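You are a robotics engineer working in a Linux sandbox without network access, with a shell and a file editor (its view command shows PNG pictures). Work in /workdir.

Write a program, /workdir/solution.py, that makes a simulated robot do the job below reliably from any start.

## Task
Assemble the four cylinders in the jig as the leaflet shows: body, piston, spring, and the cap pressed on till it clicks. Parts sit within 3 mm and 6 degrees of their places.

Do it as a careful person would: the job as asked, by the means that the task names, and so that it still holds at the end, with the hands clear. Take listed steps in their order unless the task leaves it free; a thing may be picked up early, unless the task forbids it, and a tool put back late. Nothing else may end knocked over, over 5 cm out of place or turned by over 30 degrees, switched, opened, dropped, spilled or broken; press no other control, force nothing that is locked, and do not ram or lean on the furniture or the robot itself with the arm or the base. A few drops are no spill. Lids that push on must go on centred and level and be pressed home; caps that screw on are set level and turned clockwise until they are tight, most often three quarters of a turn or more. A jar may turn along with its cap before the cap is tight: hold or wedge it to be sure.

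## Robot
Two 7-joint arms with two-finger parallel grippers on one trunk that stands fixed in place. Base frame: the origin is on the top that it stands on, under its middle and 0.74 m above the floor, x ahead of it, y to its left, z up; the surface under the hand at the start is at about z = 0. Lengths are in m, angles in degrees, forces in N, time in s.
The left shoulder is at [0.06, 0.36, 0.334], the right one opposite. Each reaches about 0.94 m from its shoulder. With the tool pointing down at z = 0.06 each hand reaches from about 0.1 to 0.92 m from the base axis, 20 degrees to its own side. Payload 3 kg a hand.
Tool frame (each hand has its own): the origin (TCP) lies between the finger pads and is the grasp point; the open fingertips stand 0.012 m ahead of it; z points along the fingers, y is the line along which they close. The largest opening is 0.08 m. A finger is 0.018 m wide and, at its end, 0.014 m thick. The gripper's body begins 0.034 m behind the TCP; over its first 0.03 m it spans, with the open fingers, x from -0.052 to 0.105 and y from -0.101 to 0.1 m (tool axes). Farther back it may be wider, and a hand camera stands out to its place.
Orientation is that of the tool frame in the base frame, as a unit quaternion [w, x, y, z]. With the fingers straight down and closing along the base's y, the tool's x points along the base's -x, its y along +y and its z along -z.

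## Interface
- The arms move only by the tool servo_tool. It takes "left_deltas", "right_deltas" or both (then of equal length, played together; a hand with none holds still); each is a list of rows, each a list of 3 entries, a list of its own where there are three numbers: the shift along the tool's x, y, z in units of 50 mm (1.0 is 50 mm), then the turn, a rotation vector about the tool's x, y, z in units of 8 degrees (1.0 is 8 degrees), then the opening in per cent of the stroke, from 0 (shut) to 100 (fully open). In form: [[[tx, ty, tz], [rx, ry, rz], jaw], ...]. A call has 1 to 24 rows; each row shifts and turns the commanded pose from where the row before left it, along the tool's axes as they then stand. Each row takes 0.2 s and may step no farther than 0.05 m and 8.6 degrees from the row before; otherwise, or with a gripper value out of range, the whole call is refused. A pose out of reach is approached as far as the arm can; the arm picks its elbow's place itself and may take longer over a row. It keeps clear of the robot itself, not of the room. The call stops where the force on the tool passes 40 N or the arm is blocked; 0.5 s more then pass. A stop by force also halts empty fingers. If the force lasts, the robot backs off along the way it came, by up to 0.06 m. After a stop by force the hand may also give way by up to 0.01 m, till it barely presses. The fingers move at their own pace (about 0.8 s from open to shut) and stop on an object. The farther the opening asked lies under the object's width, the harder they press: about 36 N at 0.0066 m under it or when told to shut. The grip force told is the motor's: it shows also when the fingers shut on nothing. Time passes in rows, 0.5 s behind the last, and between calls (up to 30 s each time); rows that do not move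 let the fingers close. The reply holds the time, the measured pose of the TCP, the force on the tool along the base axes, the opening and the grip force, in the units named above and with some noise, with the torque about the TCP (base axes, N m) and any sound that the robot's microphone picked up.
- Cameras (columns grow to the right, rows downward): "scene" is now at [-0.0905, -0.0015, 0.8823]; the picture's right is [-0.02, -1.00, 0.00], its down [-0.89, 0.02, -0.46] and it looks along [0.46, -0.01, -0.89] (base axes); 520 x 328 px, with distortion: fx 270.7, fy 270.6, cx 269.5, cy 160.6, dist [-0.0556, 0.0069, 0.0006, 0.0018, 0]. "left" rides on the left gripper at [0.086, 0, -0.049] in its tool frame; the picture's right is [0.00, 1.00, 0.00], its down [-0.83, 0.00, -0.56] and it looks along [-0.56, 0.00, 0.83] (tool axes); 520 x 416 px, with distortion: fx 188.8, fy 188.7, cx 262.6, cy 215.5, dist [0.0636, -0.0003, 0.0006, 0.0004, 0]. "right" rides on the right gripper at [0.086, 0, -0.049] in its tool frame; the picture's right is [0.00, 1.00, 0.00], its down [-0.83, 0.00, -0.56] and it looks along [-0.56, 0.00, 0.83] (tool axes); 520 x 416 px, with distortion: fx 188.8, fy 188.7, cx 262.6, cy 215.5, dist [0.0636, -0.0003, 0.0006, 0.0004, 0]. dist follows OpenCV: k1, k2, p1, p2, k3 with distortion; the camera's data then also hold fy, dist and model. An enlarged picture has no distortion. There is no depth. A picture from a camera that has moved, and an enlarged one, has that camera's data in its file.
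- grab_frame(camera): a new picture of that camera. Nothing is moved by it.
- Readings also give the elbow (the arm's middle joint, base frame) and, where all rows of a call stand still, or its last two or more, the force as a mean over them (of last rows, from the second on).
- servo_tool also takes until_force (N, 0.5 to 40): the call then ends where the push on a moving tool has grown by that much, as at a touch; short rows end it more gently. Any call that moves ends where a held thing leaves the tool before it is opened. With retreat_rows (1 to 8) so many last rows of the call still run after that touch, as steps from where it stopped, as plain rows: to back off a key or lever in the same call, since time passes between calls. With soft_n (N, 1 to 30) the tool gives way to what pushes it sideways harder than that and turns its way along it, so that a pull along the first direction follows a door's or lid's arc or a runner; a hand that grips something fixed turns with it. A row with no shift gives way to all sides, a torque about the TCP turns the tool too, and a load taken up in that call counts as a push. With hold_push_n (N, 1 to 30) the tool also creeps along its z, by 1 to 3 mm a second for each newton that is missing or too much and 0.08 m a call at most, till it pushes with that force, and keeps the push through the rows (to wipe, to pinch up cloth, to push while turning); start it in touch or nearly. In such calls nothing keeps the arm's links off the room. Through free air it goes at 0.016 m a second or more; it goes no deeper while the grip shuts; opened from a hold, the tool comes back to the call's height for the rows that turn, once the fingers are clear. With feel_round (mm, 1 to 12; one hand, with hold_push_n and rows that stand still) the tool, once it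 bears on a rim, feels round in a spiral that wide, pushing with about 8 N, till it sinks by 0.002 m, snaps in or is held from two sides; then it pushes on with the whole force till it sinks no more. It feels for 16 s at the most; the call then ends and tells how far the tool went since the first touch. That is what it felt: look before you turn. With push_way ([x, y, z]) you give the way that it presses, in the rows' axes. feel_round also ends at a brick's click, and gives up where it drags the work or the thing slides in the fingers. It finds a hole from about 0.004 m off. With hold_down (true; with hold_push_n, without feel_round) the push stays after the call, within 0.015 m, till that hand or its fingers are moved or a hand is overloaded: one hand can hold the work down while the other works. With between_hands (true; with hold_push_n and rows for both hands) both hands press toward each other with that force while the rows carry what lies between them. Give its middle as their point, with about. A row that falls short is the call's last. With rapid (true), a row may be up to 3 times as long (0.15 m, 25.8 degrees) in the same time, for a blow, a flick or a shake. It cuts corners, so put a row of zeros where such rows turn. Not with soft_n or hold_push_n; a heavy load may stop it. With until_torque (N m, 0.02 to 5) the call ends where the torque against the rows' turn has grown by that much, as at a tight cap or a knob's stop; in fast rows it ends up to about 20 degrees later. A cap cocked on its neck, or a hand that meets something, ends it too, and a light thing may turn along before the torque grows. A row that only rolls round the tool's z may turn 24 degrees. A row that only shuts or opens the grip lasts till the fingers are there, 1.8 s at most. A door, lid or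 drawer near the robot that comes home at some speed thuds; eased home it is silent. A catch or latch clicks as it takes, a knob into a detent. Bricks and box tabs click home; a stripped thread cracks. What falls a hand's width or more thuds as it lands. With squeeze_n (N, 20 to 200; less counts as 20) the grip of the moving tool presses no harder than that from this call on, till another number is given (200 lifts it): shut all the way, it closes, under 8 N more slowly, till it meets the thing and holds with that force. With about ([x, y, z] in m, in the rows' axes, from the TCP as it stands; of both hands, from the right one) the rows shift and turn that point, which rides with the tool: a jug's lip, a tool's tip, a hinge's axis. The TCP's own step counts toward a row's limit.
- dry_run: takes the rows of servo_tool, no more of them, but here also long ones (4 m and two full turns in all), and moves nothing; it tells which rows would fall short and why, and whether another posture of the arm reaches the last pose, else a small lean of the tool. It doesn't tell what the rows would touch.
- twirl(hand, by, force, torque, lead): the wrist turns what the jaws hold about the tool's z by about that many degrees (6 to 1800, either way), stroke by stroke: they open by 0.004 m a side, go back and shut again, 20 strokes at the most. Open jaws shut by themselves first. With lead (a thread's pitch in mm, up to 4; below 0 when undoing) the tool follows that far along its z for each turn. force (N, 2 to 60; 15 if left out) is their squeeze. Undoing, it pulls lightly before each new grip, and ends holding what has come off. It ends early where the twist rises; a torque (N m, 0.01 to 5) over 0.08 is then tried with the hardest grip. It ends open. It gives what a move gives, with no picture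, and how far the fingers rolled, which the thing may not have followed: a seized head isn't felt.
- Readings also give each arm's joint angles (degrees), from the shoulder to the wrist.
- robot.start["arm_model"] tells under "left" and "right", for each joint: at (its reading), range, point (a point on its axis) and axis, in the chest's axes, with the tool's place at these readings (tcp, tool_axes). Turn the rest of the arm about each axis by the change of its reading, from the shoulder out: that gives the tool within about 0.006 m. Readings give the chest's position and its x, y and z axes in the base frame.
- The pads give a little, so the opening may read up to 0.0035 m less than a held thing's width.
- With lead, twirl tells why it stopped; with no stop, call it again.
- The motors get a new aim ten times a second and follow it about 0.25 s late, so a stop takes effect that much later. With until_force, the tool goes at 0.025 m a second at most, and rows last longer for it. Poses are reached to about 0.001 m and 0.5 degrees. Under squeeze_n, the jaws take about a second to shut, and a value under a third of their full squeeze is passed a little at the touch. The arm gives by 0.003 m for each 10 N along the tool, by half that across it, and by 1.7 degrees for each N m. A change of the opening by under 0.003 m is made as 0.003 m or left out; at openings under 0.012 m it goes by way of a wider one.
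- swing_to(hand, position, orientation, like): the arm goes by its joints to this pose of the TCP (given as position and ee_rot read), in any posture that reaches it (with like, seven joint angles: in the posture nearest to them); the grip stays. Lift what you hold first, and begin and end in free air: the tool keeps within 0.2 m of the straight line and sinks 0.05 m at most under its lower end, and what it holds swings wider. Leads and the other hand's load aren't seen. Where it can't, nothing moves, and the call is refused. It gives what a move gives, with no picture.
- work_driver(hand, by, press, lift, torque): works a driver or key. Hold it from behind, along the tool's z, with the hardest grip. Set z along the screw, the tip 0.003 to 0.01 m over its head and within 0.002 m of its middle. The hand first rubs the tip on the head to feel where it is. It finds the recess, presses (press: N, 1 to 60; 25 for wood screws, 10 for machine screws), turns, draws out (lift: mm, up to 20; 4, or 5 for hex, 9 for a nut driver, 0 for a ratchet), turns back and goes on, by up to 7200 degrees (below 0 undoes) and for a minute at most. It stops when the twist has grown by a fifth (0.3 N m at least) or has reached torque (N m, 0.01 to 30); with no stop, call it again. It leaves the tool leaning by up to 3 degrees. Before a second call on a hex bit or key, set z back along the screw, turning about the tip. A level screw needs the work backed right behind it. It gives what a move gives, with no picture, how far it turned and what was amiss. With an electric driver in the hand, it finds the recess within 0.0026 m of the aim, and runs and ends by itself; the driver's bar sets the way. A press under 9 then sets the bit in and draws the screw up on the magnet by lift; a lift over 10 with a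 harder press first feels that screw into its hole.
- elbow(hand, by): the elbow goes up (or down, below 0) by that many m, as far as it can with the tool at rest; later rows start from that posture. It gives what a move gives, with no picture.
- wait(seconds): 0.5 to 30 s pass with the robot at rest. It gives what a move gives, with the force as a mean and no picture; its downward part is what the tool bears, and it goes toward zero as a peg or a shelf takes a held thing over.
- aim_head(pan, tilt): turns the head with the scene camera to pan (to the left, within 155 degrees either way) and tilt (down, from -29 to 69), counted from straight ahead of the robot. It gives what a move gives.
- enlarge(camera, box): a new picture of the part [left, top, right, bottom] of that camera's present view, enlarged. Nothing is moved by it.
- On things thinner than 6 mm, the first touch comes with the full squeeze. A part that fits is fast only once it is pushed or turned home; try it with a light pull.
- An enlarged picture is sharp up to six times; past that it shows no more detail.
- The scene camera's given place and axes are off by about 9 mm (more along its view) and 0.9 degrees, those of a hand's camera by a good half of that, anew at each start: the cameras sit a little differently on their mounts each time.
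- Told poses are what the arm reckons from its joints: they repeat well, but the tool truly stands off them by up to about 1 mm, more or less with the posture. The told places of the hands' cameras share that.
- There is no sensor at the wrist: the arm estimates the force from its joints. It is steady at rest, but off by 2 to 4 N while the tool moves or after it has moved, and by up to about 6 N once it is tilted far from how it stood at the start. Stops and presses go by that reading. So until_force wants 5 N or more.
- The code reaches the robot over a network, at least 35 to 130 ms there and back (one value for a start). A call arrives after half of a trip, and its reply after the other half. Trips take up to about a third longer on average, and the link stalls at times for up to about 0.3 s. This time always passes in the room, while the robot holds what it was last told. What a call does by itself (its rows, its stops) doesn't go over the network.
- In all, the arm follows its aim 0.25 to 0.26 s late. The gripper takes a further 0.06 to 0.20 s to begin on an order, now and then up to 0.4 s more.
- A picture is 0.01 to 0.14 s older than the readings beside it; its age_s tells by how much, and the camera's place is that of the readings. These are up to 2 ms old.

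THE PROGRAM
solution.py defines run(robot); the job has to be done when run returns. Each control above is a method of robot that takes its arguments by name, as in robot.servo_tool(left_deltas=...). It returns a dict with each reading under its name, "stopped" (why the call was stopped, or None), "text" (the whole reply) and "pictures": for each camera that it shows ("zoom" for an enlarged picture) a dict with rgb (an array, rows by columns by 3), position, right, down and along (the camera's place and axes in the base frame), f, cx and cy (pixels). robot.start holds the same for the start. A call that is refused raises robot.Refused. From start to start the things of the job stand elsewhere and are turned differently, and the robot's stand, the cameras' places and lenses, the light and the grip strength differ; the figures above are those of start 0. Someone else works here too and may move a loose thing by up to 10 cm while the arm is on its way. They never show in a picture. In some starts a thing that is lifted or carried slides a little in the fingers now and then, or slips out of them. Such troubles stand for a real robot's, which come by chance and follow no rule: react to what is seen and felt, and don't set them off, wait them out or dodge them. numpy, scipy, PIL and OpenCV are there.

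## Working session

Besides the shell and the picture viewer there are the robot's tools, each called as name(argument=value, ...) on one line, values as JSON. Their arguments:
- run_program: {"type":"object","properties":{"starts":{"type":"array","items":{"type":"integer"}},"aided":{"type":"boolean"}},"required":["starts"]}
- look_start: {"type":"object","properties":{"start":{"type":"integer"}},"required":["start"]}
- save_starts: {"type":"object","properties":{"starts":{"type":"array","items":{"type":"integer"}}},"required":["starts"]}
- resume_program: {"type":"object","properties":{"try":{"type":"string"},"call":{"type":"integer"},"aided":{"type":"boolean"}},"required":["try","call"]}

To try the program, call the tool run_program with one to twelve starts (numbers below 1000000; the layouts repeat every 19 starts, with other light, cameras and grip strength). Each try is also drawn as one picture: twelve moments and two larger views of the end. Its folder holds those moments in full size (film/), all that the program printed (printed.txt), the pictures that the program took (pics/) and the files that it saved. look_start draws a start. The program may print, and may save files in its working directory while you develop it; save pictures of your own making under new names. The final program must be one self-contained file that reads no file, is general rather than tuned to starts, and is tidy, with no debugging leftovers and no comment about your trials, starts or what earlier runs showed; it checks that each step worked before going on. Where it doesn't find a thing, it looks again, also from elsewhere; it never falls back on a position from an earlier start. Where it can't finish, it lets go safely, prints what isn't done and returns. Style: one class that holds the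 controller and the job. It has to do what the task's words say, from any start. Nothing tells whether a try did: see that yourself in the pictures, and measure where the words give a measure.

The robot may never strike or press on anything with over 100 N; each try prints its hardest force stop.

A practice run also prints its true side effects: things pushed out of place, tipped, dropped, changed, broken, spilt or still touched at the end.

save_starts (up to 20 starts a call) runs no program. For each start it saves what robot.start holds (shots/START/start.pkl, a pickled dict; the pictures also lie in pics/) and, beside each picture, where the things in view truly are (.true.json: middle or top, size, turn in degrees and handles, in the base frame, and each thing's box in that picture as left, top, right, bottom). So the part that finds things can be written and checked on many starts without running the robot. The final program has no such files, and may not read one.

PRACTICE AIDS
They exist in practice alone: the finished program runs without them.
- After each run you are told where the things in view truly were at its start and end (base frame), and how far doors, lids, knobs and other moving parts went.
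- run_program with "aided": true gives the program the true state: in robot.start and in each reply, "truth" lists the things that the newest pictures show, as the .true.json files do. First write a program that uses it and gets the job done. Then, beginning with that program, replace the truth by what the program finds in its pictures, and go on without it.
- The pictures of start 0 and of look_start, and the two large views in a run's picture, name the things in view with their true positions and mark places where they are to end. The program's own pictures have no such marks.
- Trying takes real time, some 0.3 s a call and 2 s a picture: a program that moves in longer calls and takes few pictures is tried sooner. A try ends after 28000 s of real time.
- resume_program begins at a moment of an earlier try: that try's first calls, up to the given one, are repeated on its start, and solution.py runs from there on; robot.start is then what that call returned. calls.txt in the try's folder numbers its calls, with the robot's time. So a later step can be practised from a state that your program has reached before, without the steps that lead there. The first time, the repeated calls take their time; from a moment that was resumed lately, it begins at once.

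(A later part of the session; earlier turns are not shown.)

```bash
cd /workdir; cat src/15_fit.py src/20_motion.py src/30_travel.py
```

```text
def fit_mount(views, rough):
    """A camera's true mount and the jig's pose that explain the label strip's edges in all views."""
    points, tangents = strip_edges()
    on_label = (abs(points[:, 0]) < 0.007) & (abs(points[:, 1]) < 0.12)

    def seek(view, jig, reach, colour, used):
        pixels, normals, strength = seek_edges(view, on_jig(jig, points), tangents @ turned(UP * jig[3]).T, reach, colour)
        return pixels, normals, strength * used * (strength > 0.25 * np.percentile(strength, 80))

    seen = []
    for view in views:
        remount(view, np.zeros(6))
        turns = rough[3] + np.radians(np.arange(-6, 7, 2))
        score, jig = match_strip(view, rough[:2] - 0.05, rough[:2] + 0.05, turns, 0.0015)
        if score > 0.1:
            for reach in (10, 5, 2):
                found = seek(view, jig, reach, YELLOW, True)
                jig = least_squares(lambda pose: edge_misses(view, on_jig(pose, points), found), jig,
                                    loss="soft_l1", x_scale=0.001).x
            seen.append((view, seek(view, jig, 1.5, None, on_label)))
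    if len(seen) < 4:
        raise Trouble("the jig's label strip was not seen often enough")

    def misses(values):
        edges = on_jig(np.insert(values[6:], 2, STRIP_HEIGHT), points)
        return np.concatenate([edge_misses(remount(view, values[:6]), edges, found) for view, found in seen])

    values = least_squares(misses, np.r_[np.zeros(6), rough[[0, 1, 3]]], loss="soft_l1", f_scale=0.5, x_scale=0.001).x
    if np.percentile(abs(misses(values)), 80) > 1.0:
        raise Trouble("the views of the label strip do not agree")
    return values[:6], np.insert(values[6:], 2, STRIP_HEIGHT)


class Assembler:
    """Holds the controller for both arms and the job."""

    def __init__(self, robot):
        self.robot = robot
        self.state = robot.start
        self.jaw = {hand: 100.0 for hand in HANDS}
        self.mount = {camera: np.zeros(6) for camera in HANDS + ("scene",)}
        self.jig = {}
        self.load = {hand: np.zeros((0, 3)) for hand in HANDS}
        self.hand_skin = np.vstack([box_skin(low, high, 0.008) for low, high in HAND_BOXES])
        self.heights = np.zeros(MAP_SHAPE, np.float32)
        self.lens = {camera: make_view(robot.start["pictures"][camera]) for camera in self.mount}
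        self.arm = {}
        for hand in HANDS:
            model, chest = robot.start["arm_model"][hand], np.array(robot.start["chest position"])
            self.arm[hand] = SimpleNamespace(
                at=np.radians(model["at"]), range=np.radians(model["range"]), axes=unit(np.array(model["axis"])),
                points=np.array(model["point"]) + chest, tcp=np.array(model["tcp"]) + chest,
                tool=Rotation.from_matrix(np.array(model["tool_axes"]).T).as_matrix())

    # ---------------------------------------------------------------- kinematics

    def pose(self, hand):
        w, x, y, z = self.state[f"{hand}_ee_rot"]
        return np.array(self.state[f"{hand}_position"], float), Rotation.from_quat([x, y, z, w]).as_matrix()

    def joints(self, hand):
        return np.radians(self.state[f"{hand}_joint angles"])

    def shoulder(self, hand):
        return self.arm[hand].points[0]

    def outward(self, hand, point):
        """The level vector from a hand's shoulder to a point."""
        return (np.asarray(point) - self.shoulder(hand)) * [1, 1, 0]

    def chain(self, hand, joints):
        """The tool's place and axes, and each joint's point and axis, at these joint angles."""
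        arm = self.arm[hand]
        turn, shift, points, axes = np.eye(3), np.zeros(3), [], []
        for point, axis, angle in zip(arm.points, arm.axes, joints - arm.at):
            points.append(turn @ point + shift)
            axes.append(turn @ axis)
            step = turned(axes[-1] * angle)
            turn, shift = step @ turn, step @ (shift - points[-1]) + points[-1]
        return turn @ arm.tcp + shift, turn @ arm.tool, np.array(points), np.array(axes)

    def overrun(self, hand, joints, room):
        low, high = self.arm[hand].range.T
        return joints - np.clip(joints, low + room, high - room)

    def solve(self, hand, place, axes, joints):
        """The joint angles nearest to the given ones for a tool pose, or None."""
        for _ in range(20):
            tcp, tool, points, spins = self.chain(hand, joints)
            error = np.r_[place - tcp, 0.3 * tool @ turn_between(tool, axes)]
            if np.linalg.norm(error) < 5e-4:
                return joints
            slope = np.vstack([np.cross(spins, tcp - points).T, 0.3 * spins.T])
            joints = joints + np.linalg.solve(slope.T @ slope + 2e-5 * np.eye(7), slope.T @ error)
        return None

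    def strain(self, hand, joints):
        """How awkward postures are: near joint ends, with the elbow swung out or the wrist flipped."""
        over = self.overrun(hand, joints, JOINT_ROOM) / JOINT_ROOM
        strain = 4 * np.sum(over ** 2, -1) + 1.5 * joints[..., 2] ** 2 + 0.1 * joints[..., 4] ** 2
        return np.where(self.overrun(hand, joints, JOINT_LEAST_ROOM).any(-1), np.inf, strain)

    def postures(self, hand, place, axes):
        """The easiest posture of each kind for a tool pose, as (strain, joints), from a scan of the last joint."""
        tcp, _, points, spins = self.chain(hand, np.zeros(7))
        upper, fore, wrist_to_tcp = points[3] - points[0], points[4] - points[3], tcp - points[4]
        signs = np.round(spins.sum(1))
        q7 = np.tile(np.arange(*self.arm[hand].range[6], 0.03), 2) * signs[6]
        sixth = Rotation.from_matrix(axes) * Rotation.from_euler("z", -q7[:, None])
        back = sixth.inv().apply(points[0] - place + sixth.apply(wrist_to_tcp))
        bend = (np.sum(back ** 2, 1) - upper @ upper - fore @ fore) / (2 * np.linalg.norm(upper) * np.linalg.norm(fore))
        q4 = np.arctan2(upper[0], upper[2]) - np.arctan2(fore[0], fore[2]) + np.arccos(np.clip(bend, -1, 1))
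        fourth_back = -Rotation.from_euler("y", -q4[:, None]).apply(upper) - fore
        sine = -back[:, 1] / fourth_back[:, 0]
        q5 = np.arcsin(np.clip(sine, -1, 1))
        q5 = np.where(np.arange(len(q5)) < len(q5) // 2, q5, wrapped(np.pi - q5))
        q6 = wrapped(np.arctan2(fourth_back[:, 0] * np.cos(q5), fourth_back[:, 2]) - np.arctan2(back[:, 0], back[:, 2]))
        third = (sixth * Rotation.from_euler("YZY", -np.c_[q6, q5, q4])).as_matrix()
        q3 = np.arctan(-third[:, 2, 1] / (third[:, 2, 0] + 1e-12))
        second = third @ Rotation.from_euler("z", -q3[:, None]).as_matrix()
        q1, q2 = np.arctan2(-second[:, 0, 1], second[:, 1, 1]), np.arctan2(-second[:, 2, 0], second[:, 2, 2])
        joints = np.c_[q1, q2, q3, q4, q5, q6, q7] * signs
        strain = np.where((abs(bend) < 0.97) & (abs(sine) < 1), self.strain(hand, joints), np.inf)
        kinds = np.digitize(joints[:, 4], np.radians([-70, 70]))
        best = [np.argmin(np.where(kinds == kind, strain, np.inf)) for kind in np.unique(kinds[np.isfinite(strain)])]
        return [(float(strain[k]), joints[k]) for k in sorted(best, key=lambda k: strain[k])]

    def follow(self, hand, joints, poses):
        """The postures along straight tool moves through these poses, or None where a joint runs out."""
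        start, path = self.chain(hand, joints)[:2], [joints]
        for end in poses:
            for place, axes in between(start, end, 0.04, 15):
                joints = self.solve(hand, place, axes, joints)
                if joints is None or self.overrun(hand, joints, JOINT_LEAST_ROOM * 0.7).any():
                    return None
                path.append(joints)
            start = end
        return path

    # ---------------------------------------------------------------- motion

    def rows(self, hand, poses, step):
        rows, last = [], self.pose(hand)
        for end in poses:
            for place, axes in between(last, end, step, 8):
                shift, turn = last[1].T @ (place - last[0]), np.degrees(turn_between(last[1], axes))
                rows.append([(shift / 0.05).tolist(), (turn / 8).tolist(), self.jaw[hand]])
                last = (place, axes)
        return rows

    def servo(self, hand, rows, **options):
        """Plays rows; tells whether they all ran."""
        for first in range(0, len(rows), 24):
            self.state = self.robot.servo_tool(**{f"{hand}_deltas": rows[first:first + 24]}, **options)
            if self.state["stopped"] or "out of reach" in self.state["text"]:
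                return False
        return True

    def glide(self, hand, place, axes=None, step=0.03, **options):
        axes = self.pose(hand)[1] if axes is None else axes
        return self.servo(hand, self.rows(hand, [(np.asarray(place, float), axes)], step), **options)

    def swing(self, hand, place, axes, joints):
        x, y, z, w = Rotation.from_matrix(axes).as_quat()
        try:
            self.state = self.robot.swing_to(hand=hand, position=[float(v) for v in place],
                                             orientation=[w, x, y, z], like=np.degrees(joints).tolist())
        except self.robot.Refused:
            return False
        return not self.state["stopped"]

    def set_jaw(self, hand, opening, **options):
        self.jaw[hand] = float(np.clip(opening / STROKE, 0, 1) * 100)
        self.servo(hand, [[[0, 0, 0], [0, 0, 0], self.jaw[hand]]] * 3, **options)
        return self.state[f"{hand}_opening"]

    # ---------------------------------------------------------------- travel

    def tool_room(self, place, axes, skin):
        """How far points of the tool stay over the things on the bench and off the arms' feet."""
        points = place + skin @ axes.T
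        room = np.min(points[:, 2] - self.heights[map_cells(points)])
        low = points[points[:, 2] < 0.45, :2]
        for hand in HANDS:
            room = min(room, 2 * (np.linalg.norm(low - self.shoulder(hand)[:2], axis=1).min(initial=1) - FOOT_RADIUS))
        return room

    def arm_room(self, hand, joints):
        """How far the elbow, forearm and wrist stay off the bench, the walls and the other arm's foot."""
        points, spins = self.chain(hand, joints)[2:]
        elbow, wrist = points[3], points[4]
        middles = np.array([elbow - 0.04 * spins[3], elbow + 0.04 * spins[3], (elbow + wrist) / 2,
                            wrist - 0.04 * spins[5], wrist + 0.04 * spins[5], points[6]])
        skin = (middles[:, None] + 0.07 * unit(box_skin(-np.ones(3), np.ones(3), 1.0))).reshape(-1, 3)
        foot = self.shoulder(HANDS[1 - HANDS.index(hand)])[:2]
        return min(np.min(skin[:, 2] - self.heights[map_cells(skin)]),
                   np.linalg.norm(skin[:, :2] - foot, axis=1).min() - FOOT_RADIUS)

    def is_clear(self, hand, path, margin):
        skin = np.vstack([self.hand_skin, finger_skin(self.state[f"{hand}_opening"]), self.load[hand]])
        return all(self.tool_room(*self.chain(hand, joints)[:2], skin) > margin and self.arm_room(hand, joints) > 0
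                   for joints in path)

    def lane(self, hand, joints, height):
        """Poses from a posture up to a height, outward too near the arm's foot, and the posture at their end."""
        place, axes = self.chain(hand, joints)[:2]
        outward = self.outward(hand, place)
        rise = max(height - place[2], 0)
        for radius, knee in itertools.product((0, 0.28, 0.32, 0.37, 0.42), (0.045, 0.02, 0.0)):
            gate = place + UP * rise + unit(outward) * max(0, radius - np.linalg.norm(outward))
            poses = [(place + UP * min(knee, rise), axes), (gate, axes)]
            path = self.follow(hand, joints, poses)
            if path and self.is_clear(hand, path[1:], 0.0) and self.strain(hand, path[-1]) < 4:
                return poses, path[-1]
        return None

    def route(self, hand, place, axes, joints):
        """A clear way to a pose and posture: poses to leave by, the posture to swing to (or None), poses to end by."""
        now, goal = self.joints(hand), (place, axes)

        def suits(poses):
            path = self.follow(hand, now, poses)
            fits = path and self.strain(hand, path[-1]) < self.strain(hand, joints) + 0.5
            return path if fits and abs(path[-1] - joints).max() < 0.8 else None

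        path = suits([goal])
        if path and abs(now - joints).max() < 1.0 and self.is_clear(hand, path[1:], 0.008):
            return [goal], None, []
        for height in (0.11, 0.15, 0.22, 0.3):
            out, back = self.lane(hand, now, height), self.lane(hand, joints, height)
            if out is None or back is None:
                continue
            sweep = np.linspace(out[1], back[1], 2 + int(abs(back[1] - out[1]).max() / 0.12))
            if not self.is_clear(hand, sweep[1:-1], 0.015):
                continue
            across, ending = [self.chain(hand, step)[:2] for step in sweep[1:-1]], back[0][::-1] + [goal]
            path = suits(out[0] + across + ending)
            if path and self.is_clear(hand, path[1:-1], 0.0):
                return out[0] + across + ending, None, []
            if height > 0.12:
                return out[0], back[1], ending
        return None

    def travel(self, hand, place, axes, joints):
        """Takes the tool to a pose in that posture, over whatever stands between."""
        route = self.route(hand, place, axes, joints)
        if route is None:
            return False
        leaving, posture, ending = route
        if not self.run_through(hand, leaving):
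            return False
        if posture is not None and not (self.swing(hand, *ending[0], posture) and self.run_through(hand, ending)):
            return False
        return np.linalg.norm(self.pose(hand)[0] - place) < 0.004

    def run_through(self, hand, poses):
        rows = self.rows(hand, poses, 0.04)
        return not rows or self.servo(hand, rows)

    def go_to_best(self, hand, options, margin=0.01):
        """Goes to the easiest of some poses, given as (cost, place, axes)."""
        choices = []
        for cost, place, axes in options:
            for strain, joints in self.postures(hand, place, axes):
                change = abs(joints - self.joints(hand))
                choices.append((cost + strain + 0.1 * change.max() + 0.3 * change[4], place, axes, joints))
        choices.sort(key=lambda choice: choice[0])
        clear = (choice for choice in choices if self.is_clear(hand, [choice[3]], margin))
        return any(self.travel(hand, *choice[1:]) for choice in itertools.islice(clear, 4))

    def park(self, hand):
        """Raises an arm over its own foot, out of the other's way and the head camera's."""
        joints = np.radians([0, -22, 0, 108, 0, 94, 0])
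        if abs(self.joints(hand) - joints).max() > 0.3:
            self.travel(hand, *self.chain(hand, joints)[:2], joints)

    def take_turn(self, hand):
        self.park(HANDS[1 - HANDS.index(hand)])
```

```bash
cd /workdir; cat src/40_calib.py dev/log.py dev/survey2.py dl.py mont.py
```

```text
    # ---------------------------------------------------------------- cameras

    def frame(self, camera):
        self.lens[camera] = make_view(self.robot.grab_frame(camera=camera)["pictures"][camera], self.mount[camera])
        return self.lens[camera]

    def lens_at(self, hand, place, axes):
        """The model of a hand's camera with the tool at this pose."""
        lens = SimpleNamespace(**vars(self.lens[hand]))
        lens.told_place, lens.told_axes = place + axes @ CAMERA_ON_TOOL, axes @ CAMERA_AXES
        return remount(lens, self.mount[hand])

    def enlarge(self, hand, points):
        """An enlarged picture of these points from where the hand is."""
        box = box_around(self.lens_at(hand, *self.pose(hand)), points)
        reply = self.robot.enlarge(camera=hand, box=[int(round(v)) for v in box])
        return make_view(reply["pictures"]["zoom"], self.mount[hand])

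    def look_down(self, hand, point, height, yaws=None):
        """Brings a hand's camera over a point, or as nearly so as the arm allows."""
        outward = self.outward(hand, point)
        yaws = azimuth(outward) + np.array([0, -45, 45]) if yaws is None else yaws
        options = []
        for yaw, tilt, slant in itertools.product(yaws, (10, 22, 36), (0, -0.2, 0.2, 0.45, 0.8)):
            axes = tool_axes(yaw, tilt)
            place = point + (UP + slant * unit(outward)) * height - axes @ CAMERA_ON_TOOL
            column, row = project(self.lens_at(hand, place, axes), point) / self.lens[hand].rgb.shape[1::-1]
            if 0.15 < row < 0.6:
                options.append((3 * abs(slant) + 2 * abs(row - 0.4) + abs(column - 0.5), place, axes))
        return self.go_to_best(hand, options, 0.02)

    def find_jig(self):
        """The jig's rough pose by the head camera; the head turns if the jig isn't in view."""
        for pan in (None, 0, -25, 25):
            if pan is not None:
                self.state = self.robot.aim_head(pan=pan, tilt=60)
            score, jig = match_strip(self.frame("scene"), (0.1, -0.5), (0.6, 0.5), np.radians(np.arange(-30, 31, 3)), 0.003)
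            if score > 0.12:
                return jig
        raise Trouble("the jig was not found")

    def calibrate(self, hand, rough):
        """Finds a hand camera's true mount, and the jig as that arm reckons, from views of the label strip."""
        side = 1 if hand == "right" else -1
        views = []
        for roll, tilt, distance, shift in CALIBRATION_STANDS:
            aim = on_jig(rough, [shift[0], side * shift[1], 0])
            outward = self.outward(hand, aim)
            lean = turned(np.cross(UP, unit(outward)) * np.clip((0.36 - np.linalg.norm(outward)) * 4, 0, 0.6))
            axes = lean @ tool_axes(azimuth(outward) + side * roll, tilt)
            if self.go_to_best(hand, [(more * 20, aim - (distance + more) * axes[:, 2], axes) for more in (0, 0.03)]):
                views.append(self.frame(hand))
        self.mount[hand], self.jig[hand] = fit_mount(views, rough)
        return views


import pickle, time, traceback
np.set_printoptions(precision=4, suppress=True, linewidth=200)


class Logged:
    def __init__(self, robot):
        self._r = robot; self.start = robot.start; self.Refused = robot.Refused
        self.tag = ''; self.last = robot.start; self.n = 0; self.truth = []; self.out = open('log.pkl', 'wb'); self.verbose = False
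        self.t0 = time.time(); self.pics = 0

    def note(self, **kw):
        pickle.dump(dict(note=True, n=self.n, **kw), self.out); self.out.flush()

    def __getattr__(self, name):
        def call(**kw):
            self.n += 1
            try:
                r = getattr(self._r, name)(**kw)
            except self.Refused as e:
                print(f'  #{self.n} {name} REFUSED {e}'); raise
            if name == 'dry_run':
                return r
            if r.get('truth') is not None and r.get('pictures'):
                self.truth = r['truth']
            if 'left_position' in r:
                self.last = r
                extra = [l for l in r['text'].split('\n') if not l.startswith(('left', 'right', 'chest', 'head', 'time', 'truth'))]
                h = kw.get('hand') or ('left' if 'left_deltas' in kw else 'right')
                if r['stopped'] or extra or self.verbose:
                    print(f'  #{self.n} {name} t={r["time"]} {h} p={r[h+"_position"]} F={r[h+"_ft_force"]} op={r[h+"_opening"]}/{r[h+"_grip_force"]} q={np.round(r[h+"_joint angles"])} stop={r["stopped"]} {extra}')
            for k, p in (r.get('pictures') or {}).items():
                self.pics += 1
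                p = dict(p); p['rgb'] = cv2.imencode('.png', np.asarray(p['rgb']))[1]
                pickle.dump(dict(n=self.n, tag=self.tag, cam=kw.get('camera'), box=kw.get('box'), pic=p, truth=r.get('truth'),
                                 state={a: b for a, b in self.last.items() if a not in ('pictures', 'text', 'arm_model', 'truth')}), self.out)
                self.out.flush()
            return r
        return call


def run(robot):
    R = Logged(robot); a = Assembler(R)
    a.heights[:] = 0.18
    for h in HANDS:
        a.park(h)
    R.tag = 'scene'
    rough = a.find_jig()
    xy = map_places() - rough[:2]
    a.heights[:] = np.where(xy[..., 0] > 0.14, np.clip(0.065 + (xy[..., 0] - 0.14) * 0.55, 0, 0.26), 0.065)
    a.heights[(xy[..., 1] < -0.6) & (map_places()[..., 1] < -0.525)] = 2
    a.heights[np.linalg.norm(map_places() - [-0.04, 0], axis=-1) < 0.07] = 2
    springs = {}
    for h, s in (('left', 1), ('right', -1)):
        a.take_turn(h)
        R.tag = 'cal'
        a.calibrate(h, rough)
        print(h, 'mount', a.mount[h][:3] * 1e3, np.degrees(a.mount[h][3:]), 'jig', a.jig[h] * 1e3)
        R.note(hand=h, mount=a.mount[h], jig=a.jig[h])
        for k, dy in enumerate((0.06, 0.19, 0.32, 0.44)):
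            for dx in (-0.06, 0.07, 0.2)[::1 if k % 2 == 0 else -1]:
                P = np.array([rough[0] + dx, rough[1] + s * dy, 0])
                ok = a.look_down(h, P, 0.35, [0, 20 * s])
                if not ok: print('tile', P, ok); continue
                R.tag = 'survey'; a.frame(h)
                for t in R.truth:
                    if 'return spring' in t['name']: springs[tuple(t['centre'])] = t
                R.tag = 'tile'; a.enlarge(h, P + box_skin(np.array([-0.12, -0.12, 0]), np.array([0.12, 0.12, 0.01]), 1))
    a.park('right')
    print([(c, t['tilt'], t['yaw']) for c, t in springs.items()])
import pickle,cv2,numpy as np,glob
np.set_printoptions(precision=4,suppress=True,linewidth=200)
def load(run):
    if isinstance(run,int): run=glob.glob(f'/workdir/runs/{run:03d}_*')[0]
    L=[]
    with open(run+'/log.pkl','rb') as f:
        while True:
            try: l=pickle.load(f)
            except Exception: break
            if 'pic' in l: l['pic']['rgb']=cv2.imdecode(l['pic']['rgb'],1)
            L.append(l)
    return L
def bgr(v,s=1):
    a=v.rgb if hasattr(v,'rgb') else v['pic']['rgb']
    im=np.ascontiguousarray(np.clip(a,0,255).astype(np.uint8)[...,::-1])
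    return im if s==1 else cv2.resize(im,None,fx=s,fy=s,interpolation=cv2.INTER_CUBIC)
def views(L,tag,rigid=True):
    import core
    M={l['hand']:l['mount'] for l in L if l.get('note') and 'mount' in l}
    out=[]
    for l in L:
        if l.get('tag')==tag and 'pic' in l:
            v=core.make_view(l['pic'],M.get(l['cam'],np.zeros(6))); v.l=l; out.append(v)
    return out
def jigs(L): return {l['hand']:l['jig'] for l in L if l.get('note') and 'jig' in l}
def ortho(v,low,high,z,step):
    import core
    g=core.level_grid(low,high,z,step); u=core.project(v,g)
    im=core.sample(v.rgb,u)*core.in_picture(v,u)[...,None]
    return np.ascontiguousarray(np.clip(im,0,255).astype(np.uint8)[::-1,::-1,::-1])

def recal(L):
    import core
    for l in L:
        if l.get('note') and 'mount' in l:
            l['mount'],l['jig']=core.fit_mount([v for v in views(L,'cal') if v.l['cam']==l['hand']],l['jig'])
    return L
import sys,cv2,numpy as np
def mont(files,out,cols=3,scale=1.0,label=True):
    ims=[cv2.imread(f) if isinstance(f,str) else f for f in files]
    h=max(i.shape[0] for i in ims); w=max(i.shape[1] for i in ims)
    T=[]
    for f,i in zip(files,ims):
        t=np.zeros((h,w,3),np.uint8); t[:i.shape[0],:i.shape[1]]=i
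        if scale!=1: t=cv2.resize(t,None,fx=scale,fy=scale,interpolation=cv2.INTER_CUBIC if scale>1 else cv2.INTER_AREA)
        if label and isinstance(f,str): cv2.putText(t,f.split('/')[-1][:-4],(3,12),0,0.4,(0,255,255),1)
        T.append(t)
    while len(T)%cols: T.append(T[0]*0)
    cv2.imwrite(out,np.vstack([np.hstack(T[j:j+cols]) for j in range(0,len(T),cols)]))
if __name__=='__main__':
    mont(sys.argv[4:],sys.argv[1],int(sys.argv[2]),float(sys.argv[3]))
```

```bash
cd /workdir; cat t5.py; ls runs runs/013_start0 runs/013_start0/film | head -60; ls shots/0 shots/0/pics; cat shots/0/pics/000_scene.true.json | head -c 3000
```

```text
from dl import *
from core import *
from mont import mont
import sys,time
def chroma(rgb):
    l=np.log(rgb+6); return np.stack([l[...,2]-l[...,0], l[...,1]-(l[...,0]+l[...,2])/2],-1)
def table_hue(views,j):
    g=level_grid(j[:2]+[-0.1,-0.12],j[:2]+[-0.03,0.12],0,0.01)
    s=[]
    for v in views:
        u=project(v,g); s.append(sample(chroma(v.smooth),u)[in_picture(v,u)&(u[...,1]<260)])
    return np.median(np.vstack(s),0)
def table_mask(v,ref):
    c=chroma(cv2.GaussianBlur(v.rgb,(0,0),1.0)); s=c[::4,::4].reshape(-1,2)
    for _ in range(3): ref=s[np.linalg.norm(s-ref,axis=1)<0.07].mean(0)
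    d=(c-ref)/[0.1,0.06]
    m=(np.linalg.norm(d,axis=2)<1)&(v.smooth.max(2)<250)&(v.smooth.min(2)>25)
    m=cv2.morphologyEx(np.uint8(m),cv2.MORPH_OPEN,np.ones((4,4)))
    return m
ims=[]
for run in sys.argv[1:]:
    L=recal(load(run)); V=views(L,'survey')+views(L,'cal'); j=jigs(L)['left']
    t=time.time()
    ref={h:table_hue([v for v in V if v.l['cam']==h],j) for h in jigs(L)}; print(ref)
    P=np.dstack([map_places(),np.zeros(MAP_SHAPE)])
    Z=np.arange(0,0.26,0.005)
    M=[];OK=[]
    for v in V:
        u=project(v,P); ok=in_picture(v,u)&((P-v.place)@v.axes[:,2]>0.05)
        M.append((sample(np.float32(table_mask(v,ref[v.l['cam']])),u)>0.99)&ok)
        OK.append(ok&((u[...,1]<262)|((abs(u[...,0]-262)<62)&(u[...,1]<375))))
    table=np.sum(M,0)>=2
    sure=cv2.erode(np.uint8(table),np.ones((3,3)))>0
    free=np.zeros((len(Z),)+MAP_SHAPE,np.uint8); hid=free.copy()
    for v,m,ok in zip(V,M,OK):
        hides=np.uint8(sure&ok&(cv2.dilate(np.uint8(m),np.ones((3,3)))==0))
        both=np.dstack([np.uint8(m),hides])
        c=((v.place[:2]-MAP_CORNER)/MAP_CELL)[::-1]
        for k,z in enumerate(Z):
            if z>v.place[2]-0.03: break
            s=1-z/v.place[2]
            w=cv2.warpAffine(both,np.array([[s,0,c[0]*(1-s)],[0,s,c[1]*(1-s)]]),MAP_SHAPE[::-1],flags=cv2.INTER_NEAREST)
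            free[k]+=w[...,0]; hid[k]+=w[...,1]
    print(time.time()-t)
    for need,fr in ((2,1),(4,2)):
        occ=(free<fr)&(hid>=need)
        H=np.where(occ.any(0),Z[::-1][np.argmax(occ[::-1],0)],0)
        im=cv2.applyColorMap(np.uint8(np.clip(H/0.16,0,1)*255),cv2.COLORMAP_TURBO)
        im[(H==0)&~table]=128
        im=im[120:480,:][::-1,::-1]
        ims.append(im[:,int((1.1-j[1]-0.7)/MAP_CELL):int((1.1-j[1]+0.7)/MAP_CELL)].copy())
mont(ims,'v/a.png',2,1.65)
runs:
002_start1
003_start0
004_start0
005_start0
006_start0
007_start0
008_start0
009_start0
010_start0
010_start2
011_start0
011_start1
011_start2
011_start3
012_start1
012_start9
013_start0
013_start1
013_start2
013_start3
013_start4
013_start5
013_start6
013_start7
013_start8
013_start9

runs/013_start0:
calls.txt
film
film.png
log.pkl
pics
printed.txt
solution.py

runs/013_start0/film:
00_0s.png
01_10s.png
02_16s.png
03_29s.png
04_35s.png
05_48s.png
06_55s.png
07_68s.png
08_74s.png
09_86s.png
10_92s.png
11_99s.png
shots/0:
pics
start.pkl

shots/0/pics:
000_left.json
000_left.png
000_left.true.json
000_right.json
000_right.png
000_right.true.json
000_scene.json
000_scene.png
000_scene.true.json
{"time_s": 0.0, "things": [{"name": "black cylinder body", "centre": [0.368, 0.18, 0.041], "size": [0.04, 0.04, 0.025], "yaw": -90.0, "tilt": 0, "foot_top_z": [0.028, 0.053], "box": [211, 146, 223, 159]}, {"name": "small silver piston", "centre": [0.397, -0.223, 0.024], "size": [0.023, 0.023, 0.039], "yaw": -91.0, "tilt": 0, "foot_top_z": [0.004, 0.043], "box": [324, 143, 330, 151]}, {"name": "return spring", "centre": [0.39, 0.07, 0.007], "size": [0.014, 0.014, 0.014], "yaw": 67.0, "tilt": 90, "foot_top_z": [-0.003, 0.016]}, {"name": "red cylinder body", "centre": [0.431, 0.343, 0.017], "size": [0.04, 0.04, 0.025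], "yaw": -89.0, "tilt": 0, "foot_top_z": [0.004, 0.029], "box": [171, 135, 183, 148]}, {"name": "large black piston", "centre": [0.277, -0.22, 0.024], "size": [0.029, 0.029, 0.039], "yaw": -91.0, "tilt": 0, "foot_top_z": [0.004, 0.043], "box": [326, 172, 335, 181]}, {"name": "return spring", "centre": [0.521, -0.101, 0.007], "size": [0.014, 0.014, 0.014], "yaw": -16.0, "tilt": 0, "foot_top_z": [0.0, 0.014]}, {"name": "silver cylinder body", "centre": [0.287, 0.341, 0.017], "size": [0.04, 0.04, 0.025], "yaw": -89.0, "tilt": 0, "foot_top_z": [0.004, 0.029], "box": [165, 170, 179, 183]}, {"name": "large black piston", "centre": [0.457, -0.225, 0.024], "size": [0.029, 0.029, 0.039], "yaw": -91.0, "tilt": 0, "foot_top_z": [0.004, 0.043], "box": [322, 128, 329, 138]}, {"name": "return spring", "centre": [0.389, 0.241, 0.007], "size": [0.014, 0.014, 0.014], "yaw": -171.0, "tilt": 0, "foot_top_z": [0.0, 0.014]}, {"name": "black cylinder body", "centre": [0.359, 0.342, 0.017], "size": [0.04, 0.04, 0.025], "yaw": -89.0, "tilt": 0, "foot_top_z": [0.004, 0.029], "box": [168, 153, 181, 165]}, {"name": "small silver piston", "centre": [0.337, -0.222, 0.024], "size": [0.023, 0.023, 0.039], "yaw": -91.0, "tilt": 0, "foot_top_z": [0.004, 0.043], "box": [326, 157, 332, 165]}, {"name": "return spring", "centre": [0.512, 0.03, 0.007], "size": [0.014, 0.014, 0.014], "yaw": 144.0, "tilt": 0, "foot_top_z": [0.0, 0.014]}, {"name": "blue end cap", "centre": [0.219, -0.415, 0.01], "size": [0.04, 0.04, 0.012], "yaw": -87.0, "tilt": 0, "foot_top_z": [0.004, 0.016], "box": [382, 185, 395, 197]}, {"name": "blue end cap", "centre": [0.287, -0.412, 0.01], "size": [0.04, 0.04, 0.012], "yaw": -87.0, "tilt": 0, "foot_top_z": [0.004, 0.016], "box": [377, 168, 389, 179]}, {"name": "blue end cap", "centre":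 [0.355, -0.408, 0.01], "size": [0.04, 0.04, 0.012], "yaw": -87.0, "tilt": 0, "foot_top_z": [0.004, 0.016], "box": [373, 151, 385, 162]}, {"name": "blue end cap", "centre": [0.423, -0.405, 0.01], "size": [0.04, 0.04, 0.012], "yaw": -87.0, "tilt": 0, "foot_top_z": [0.004, 0.016], "box": [369, 135, 379, 145]}]}
```

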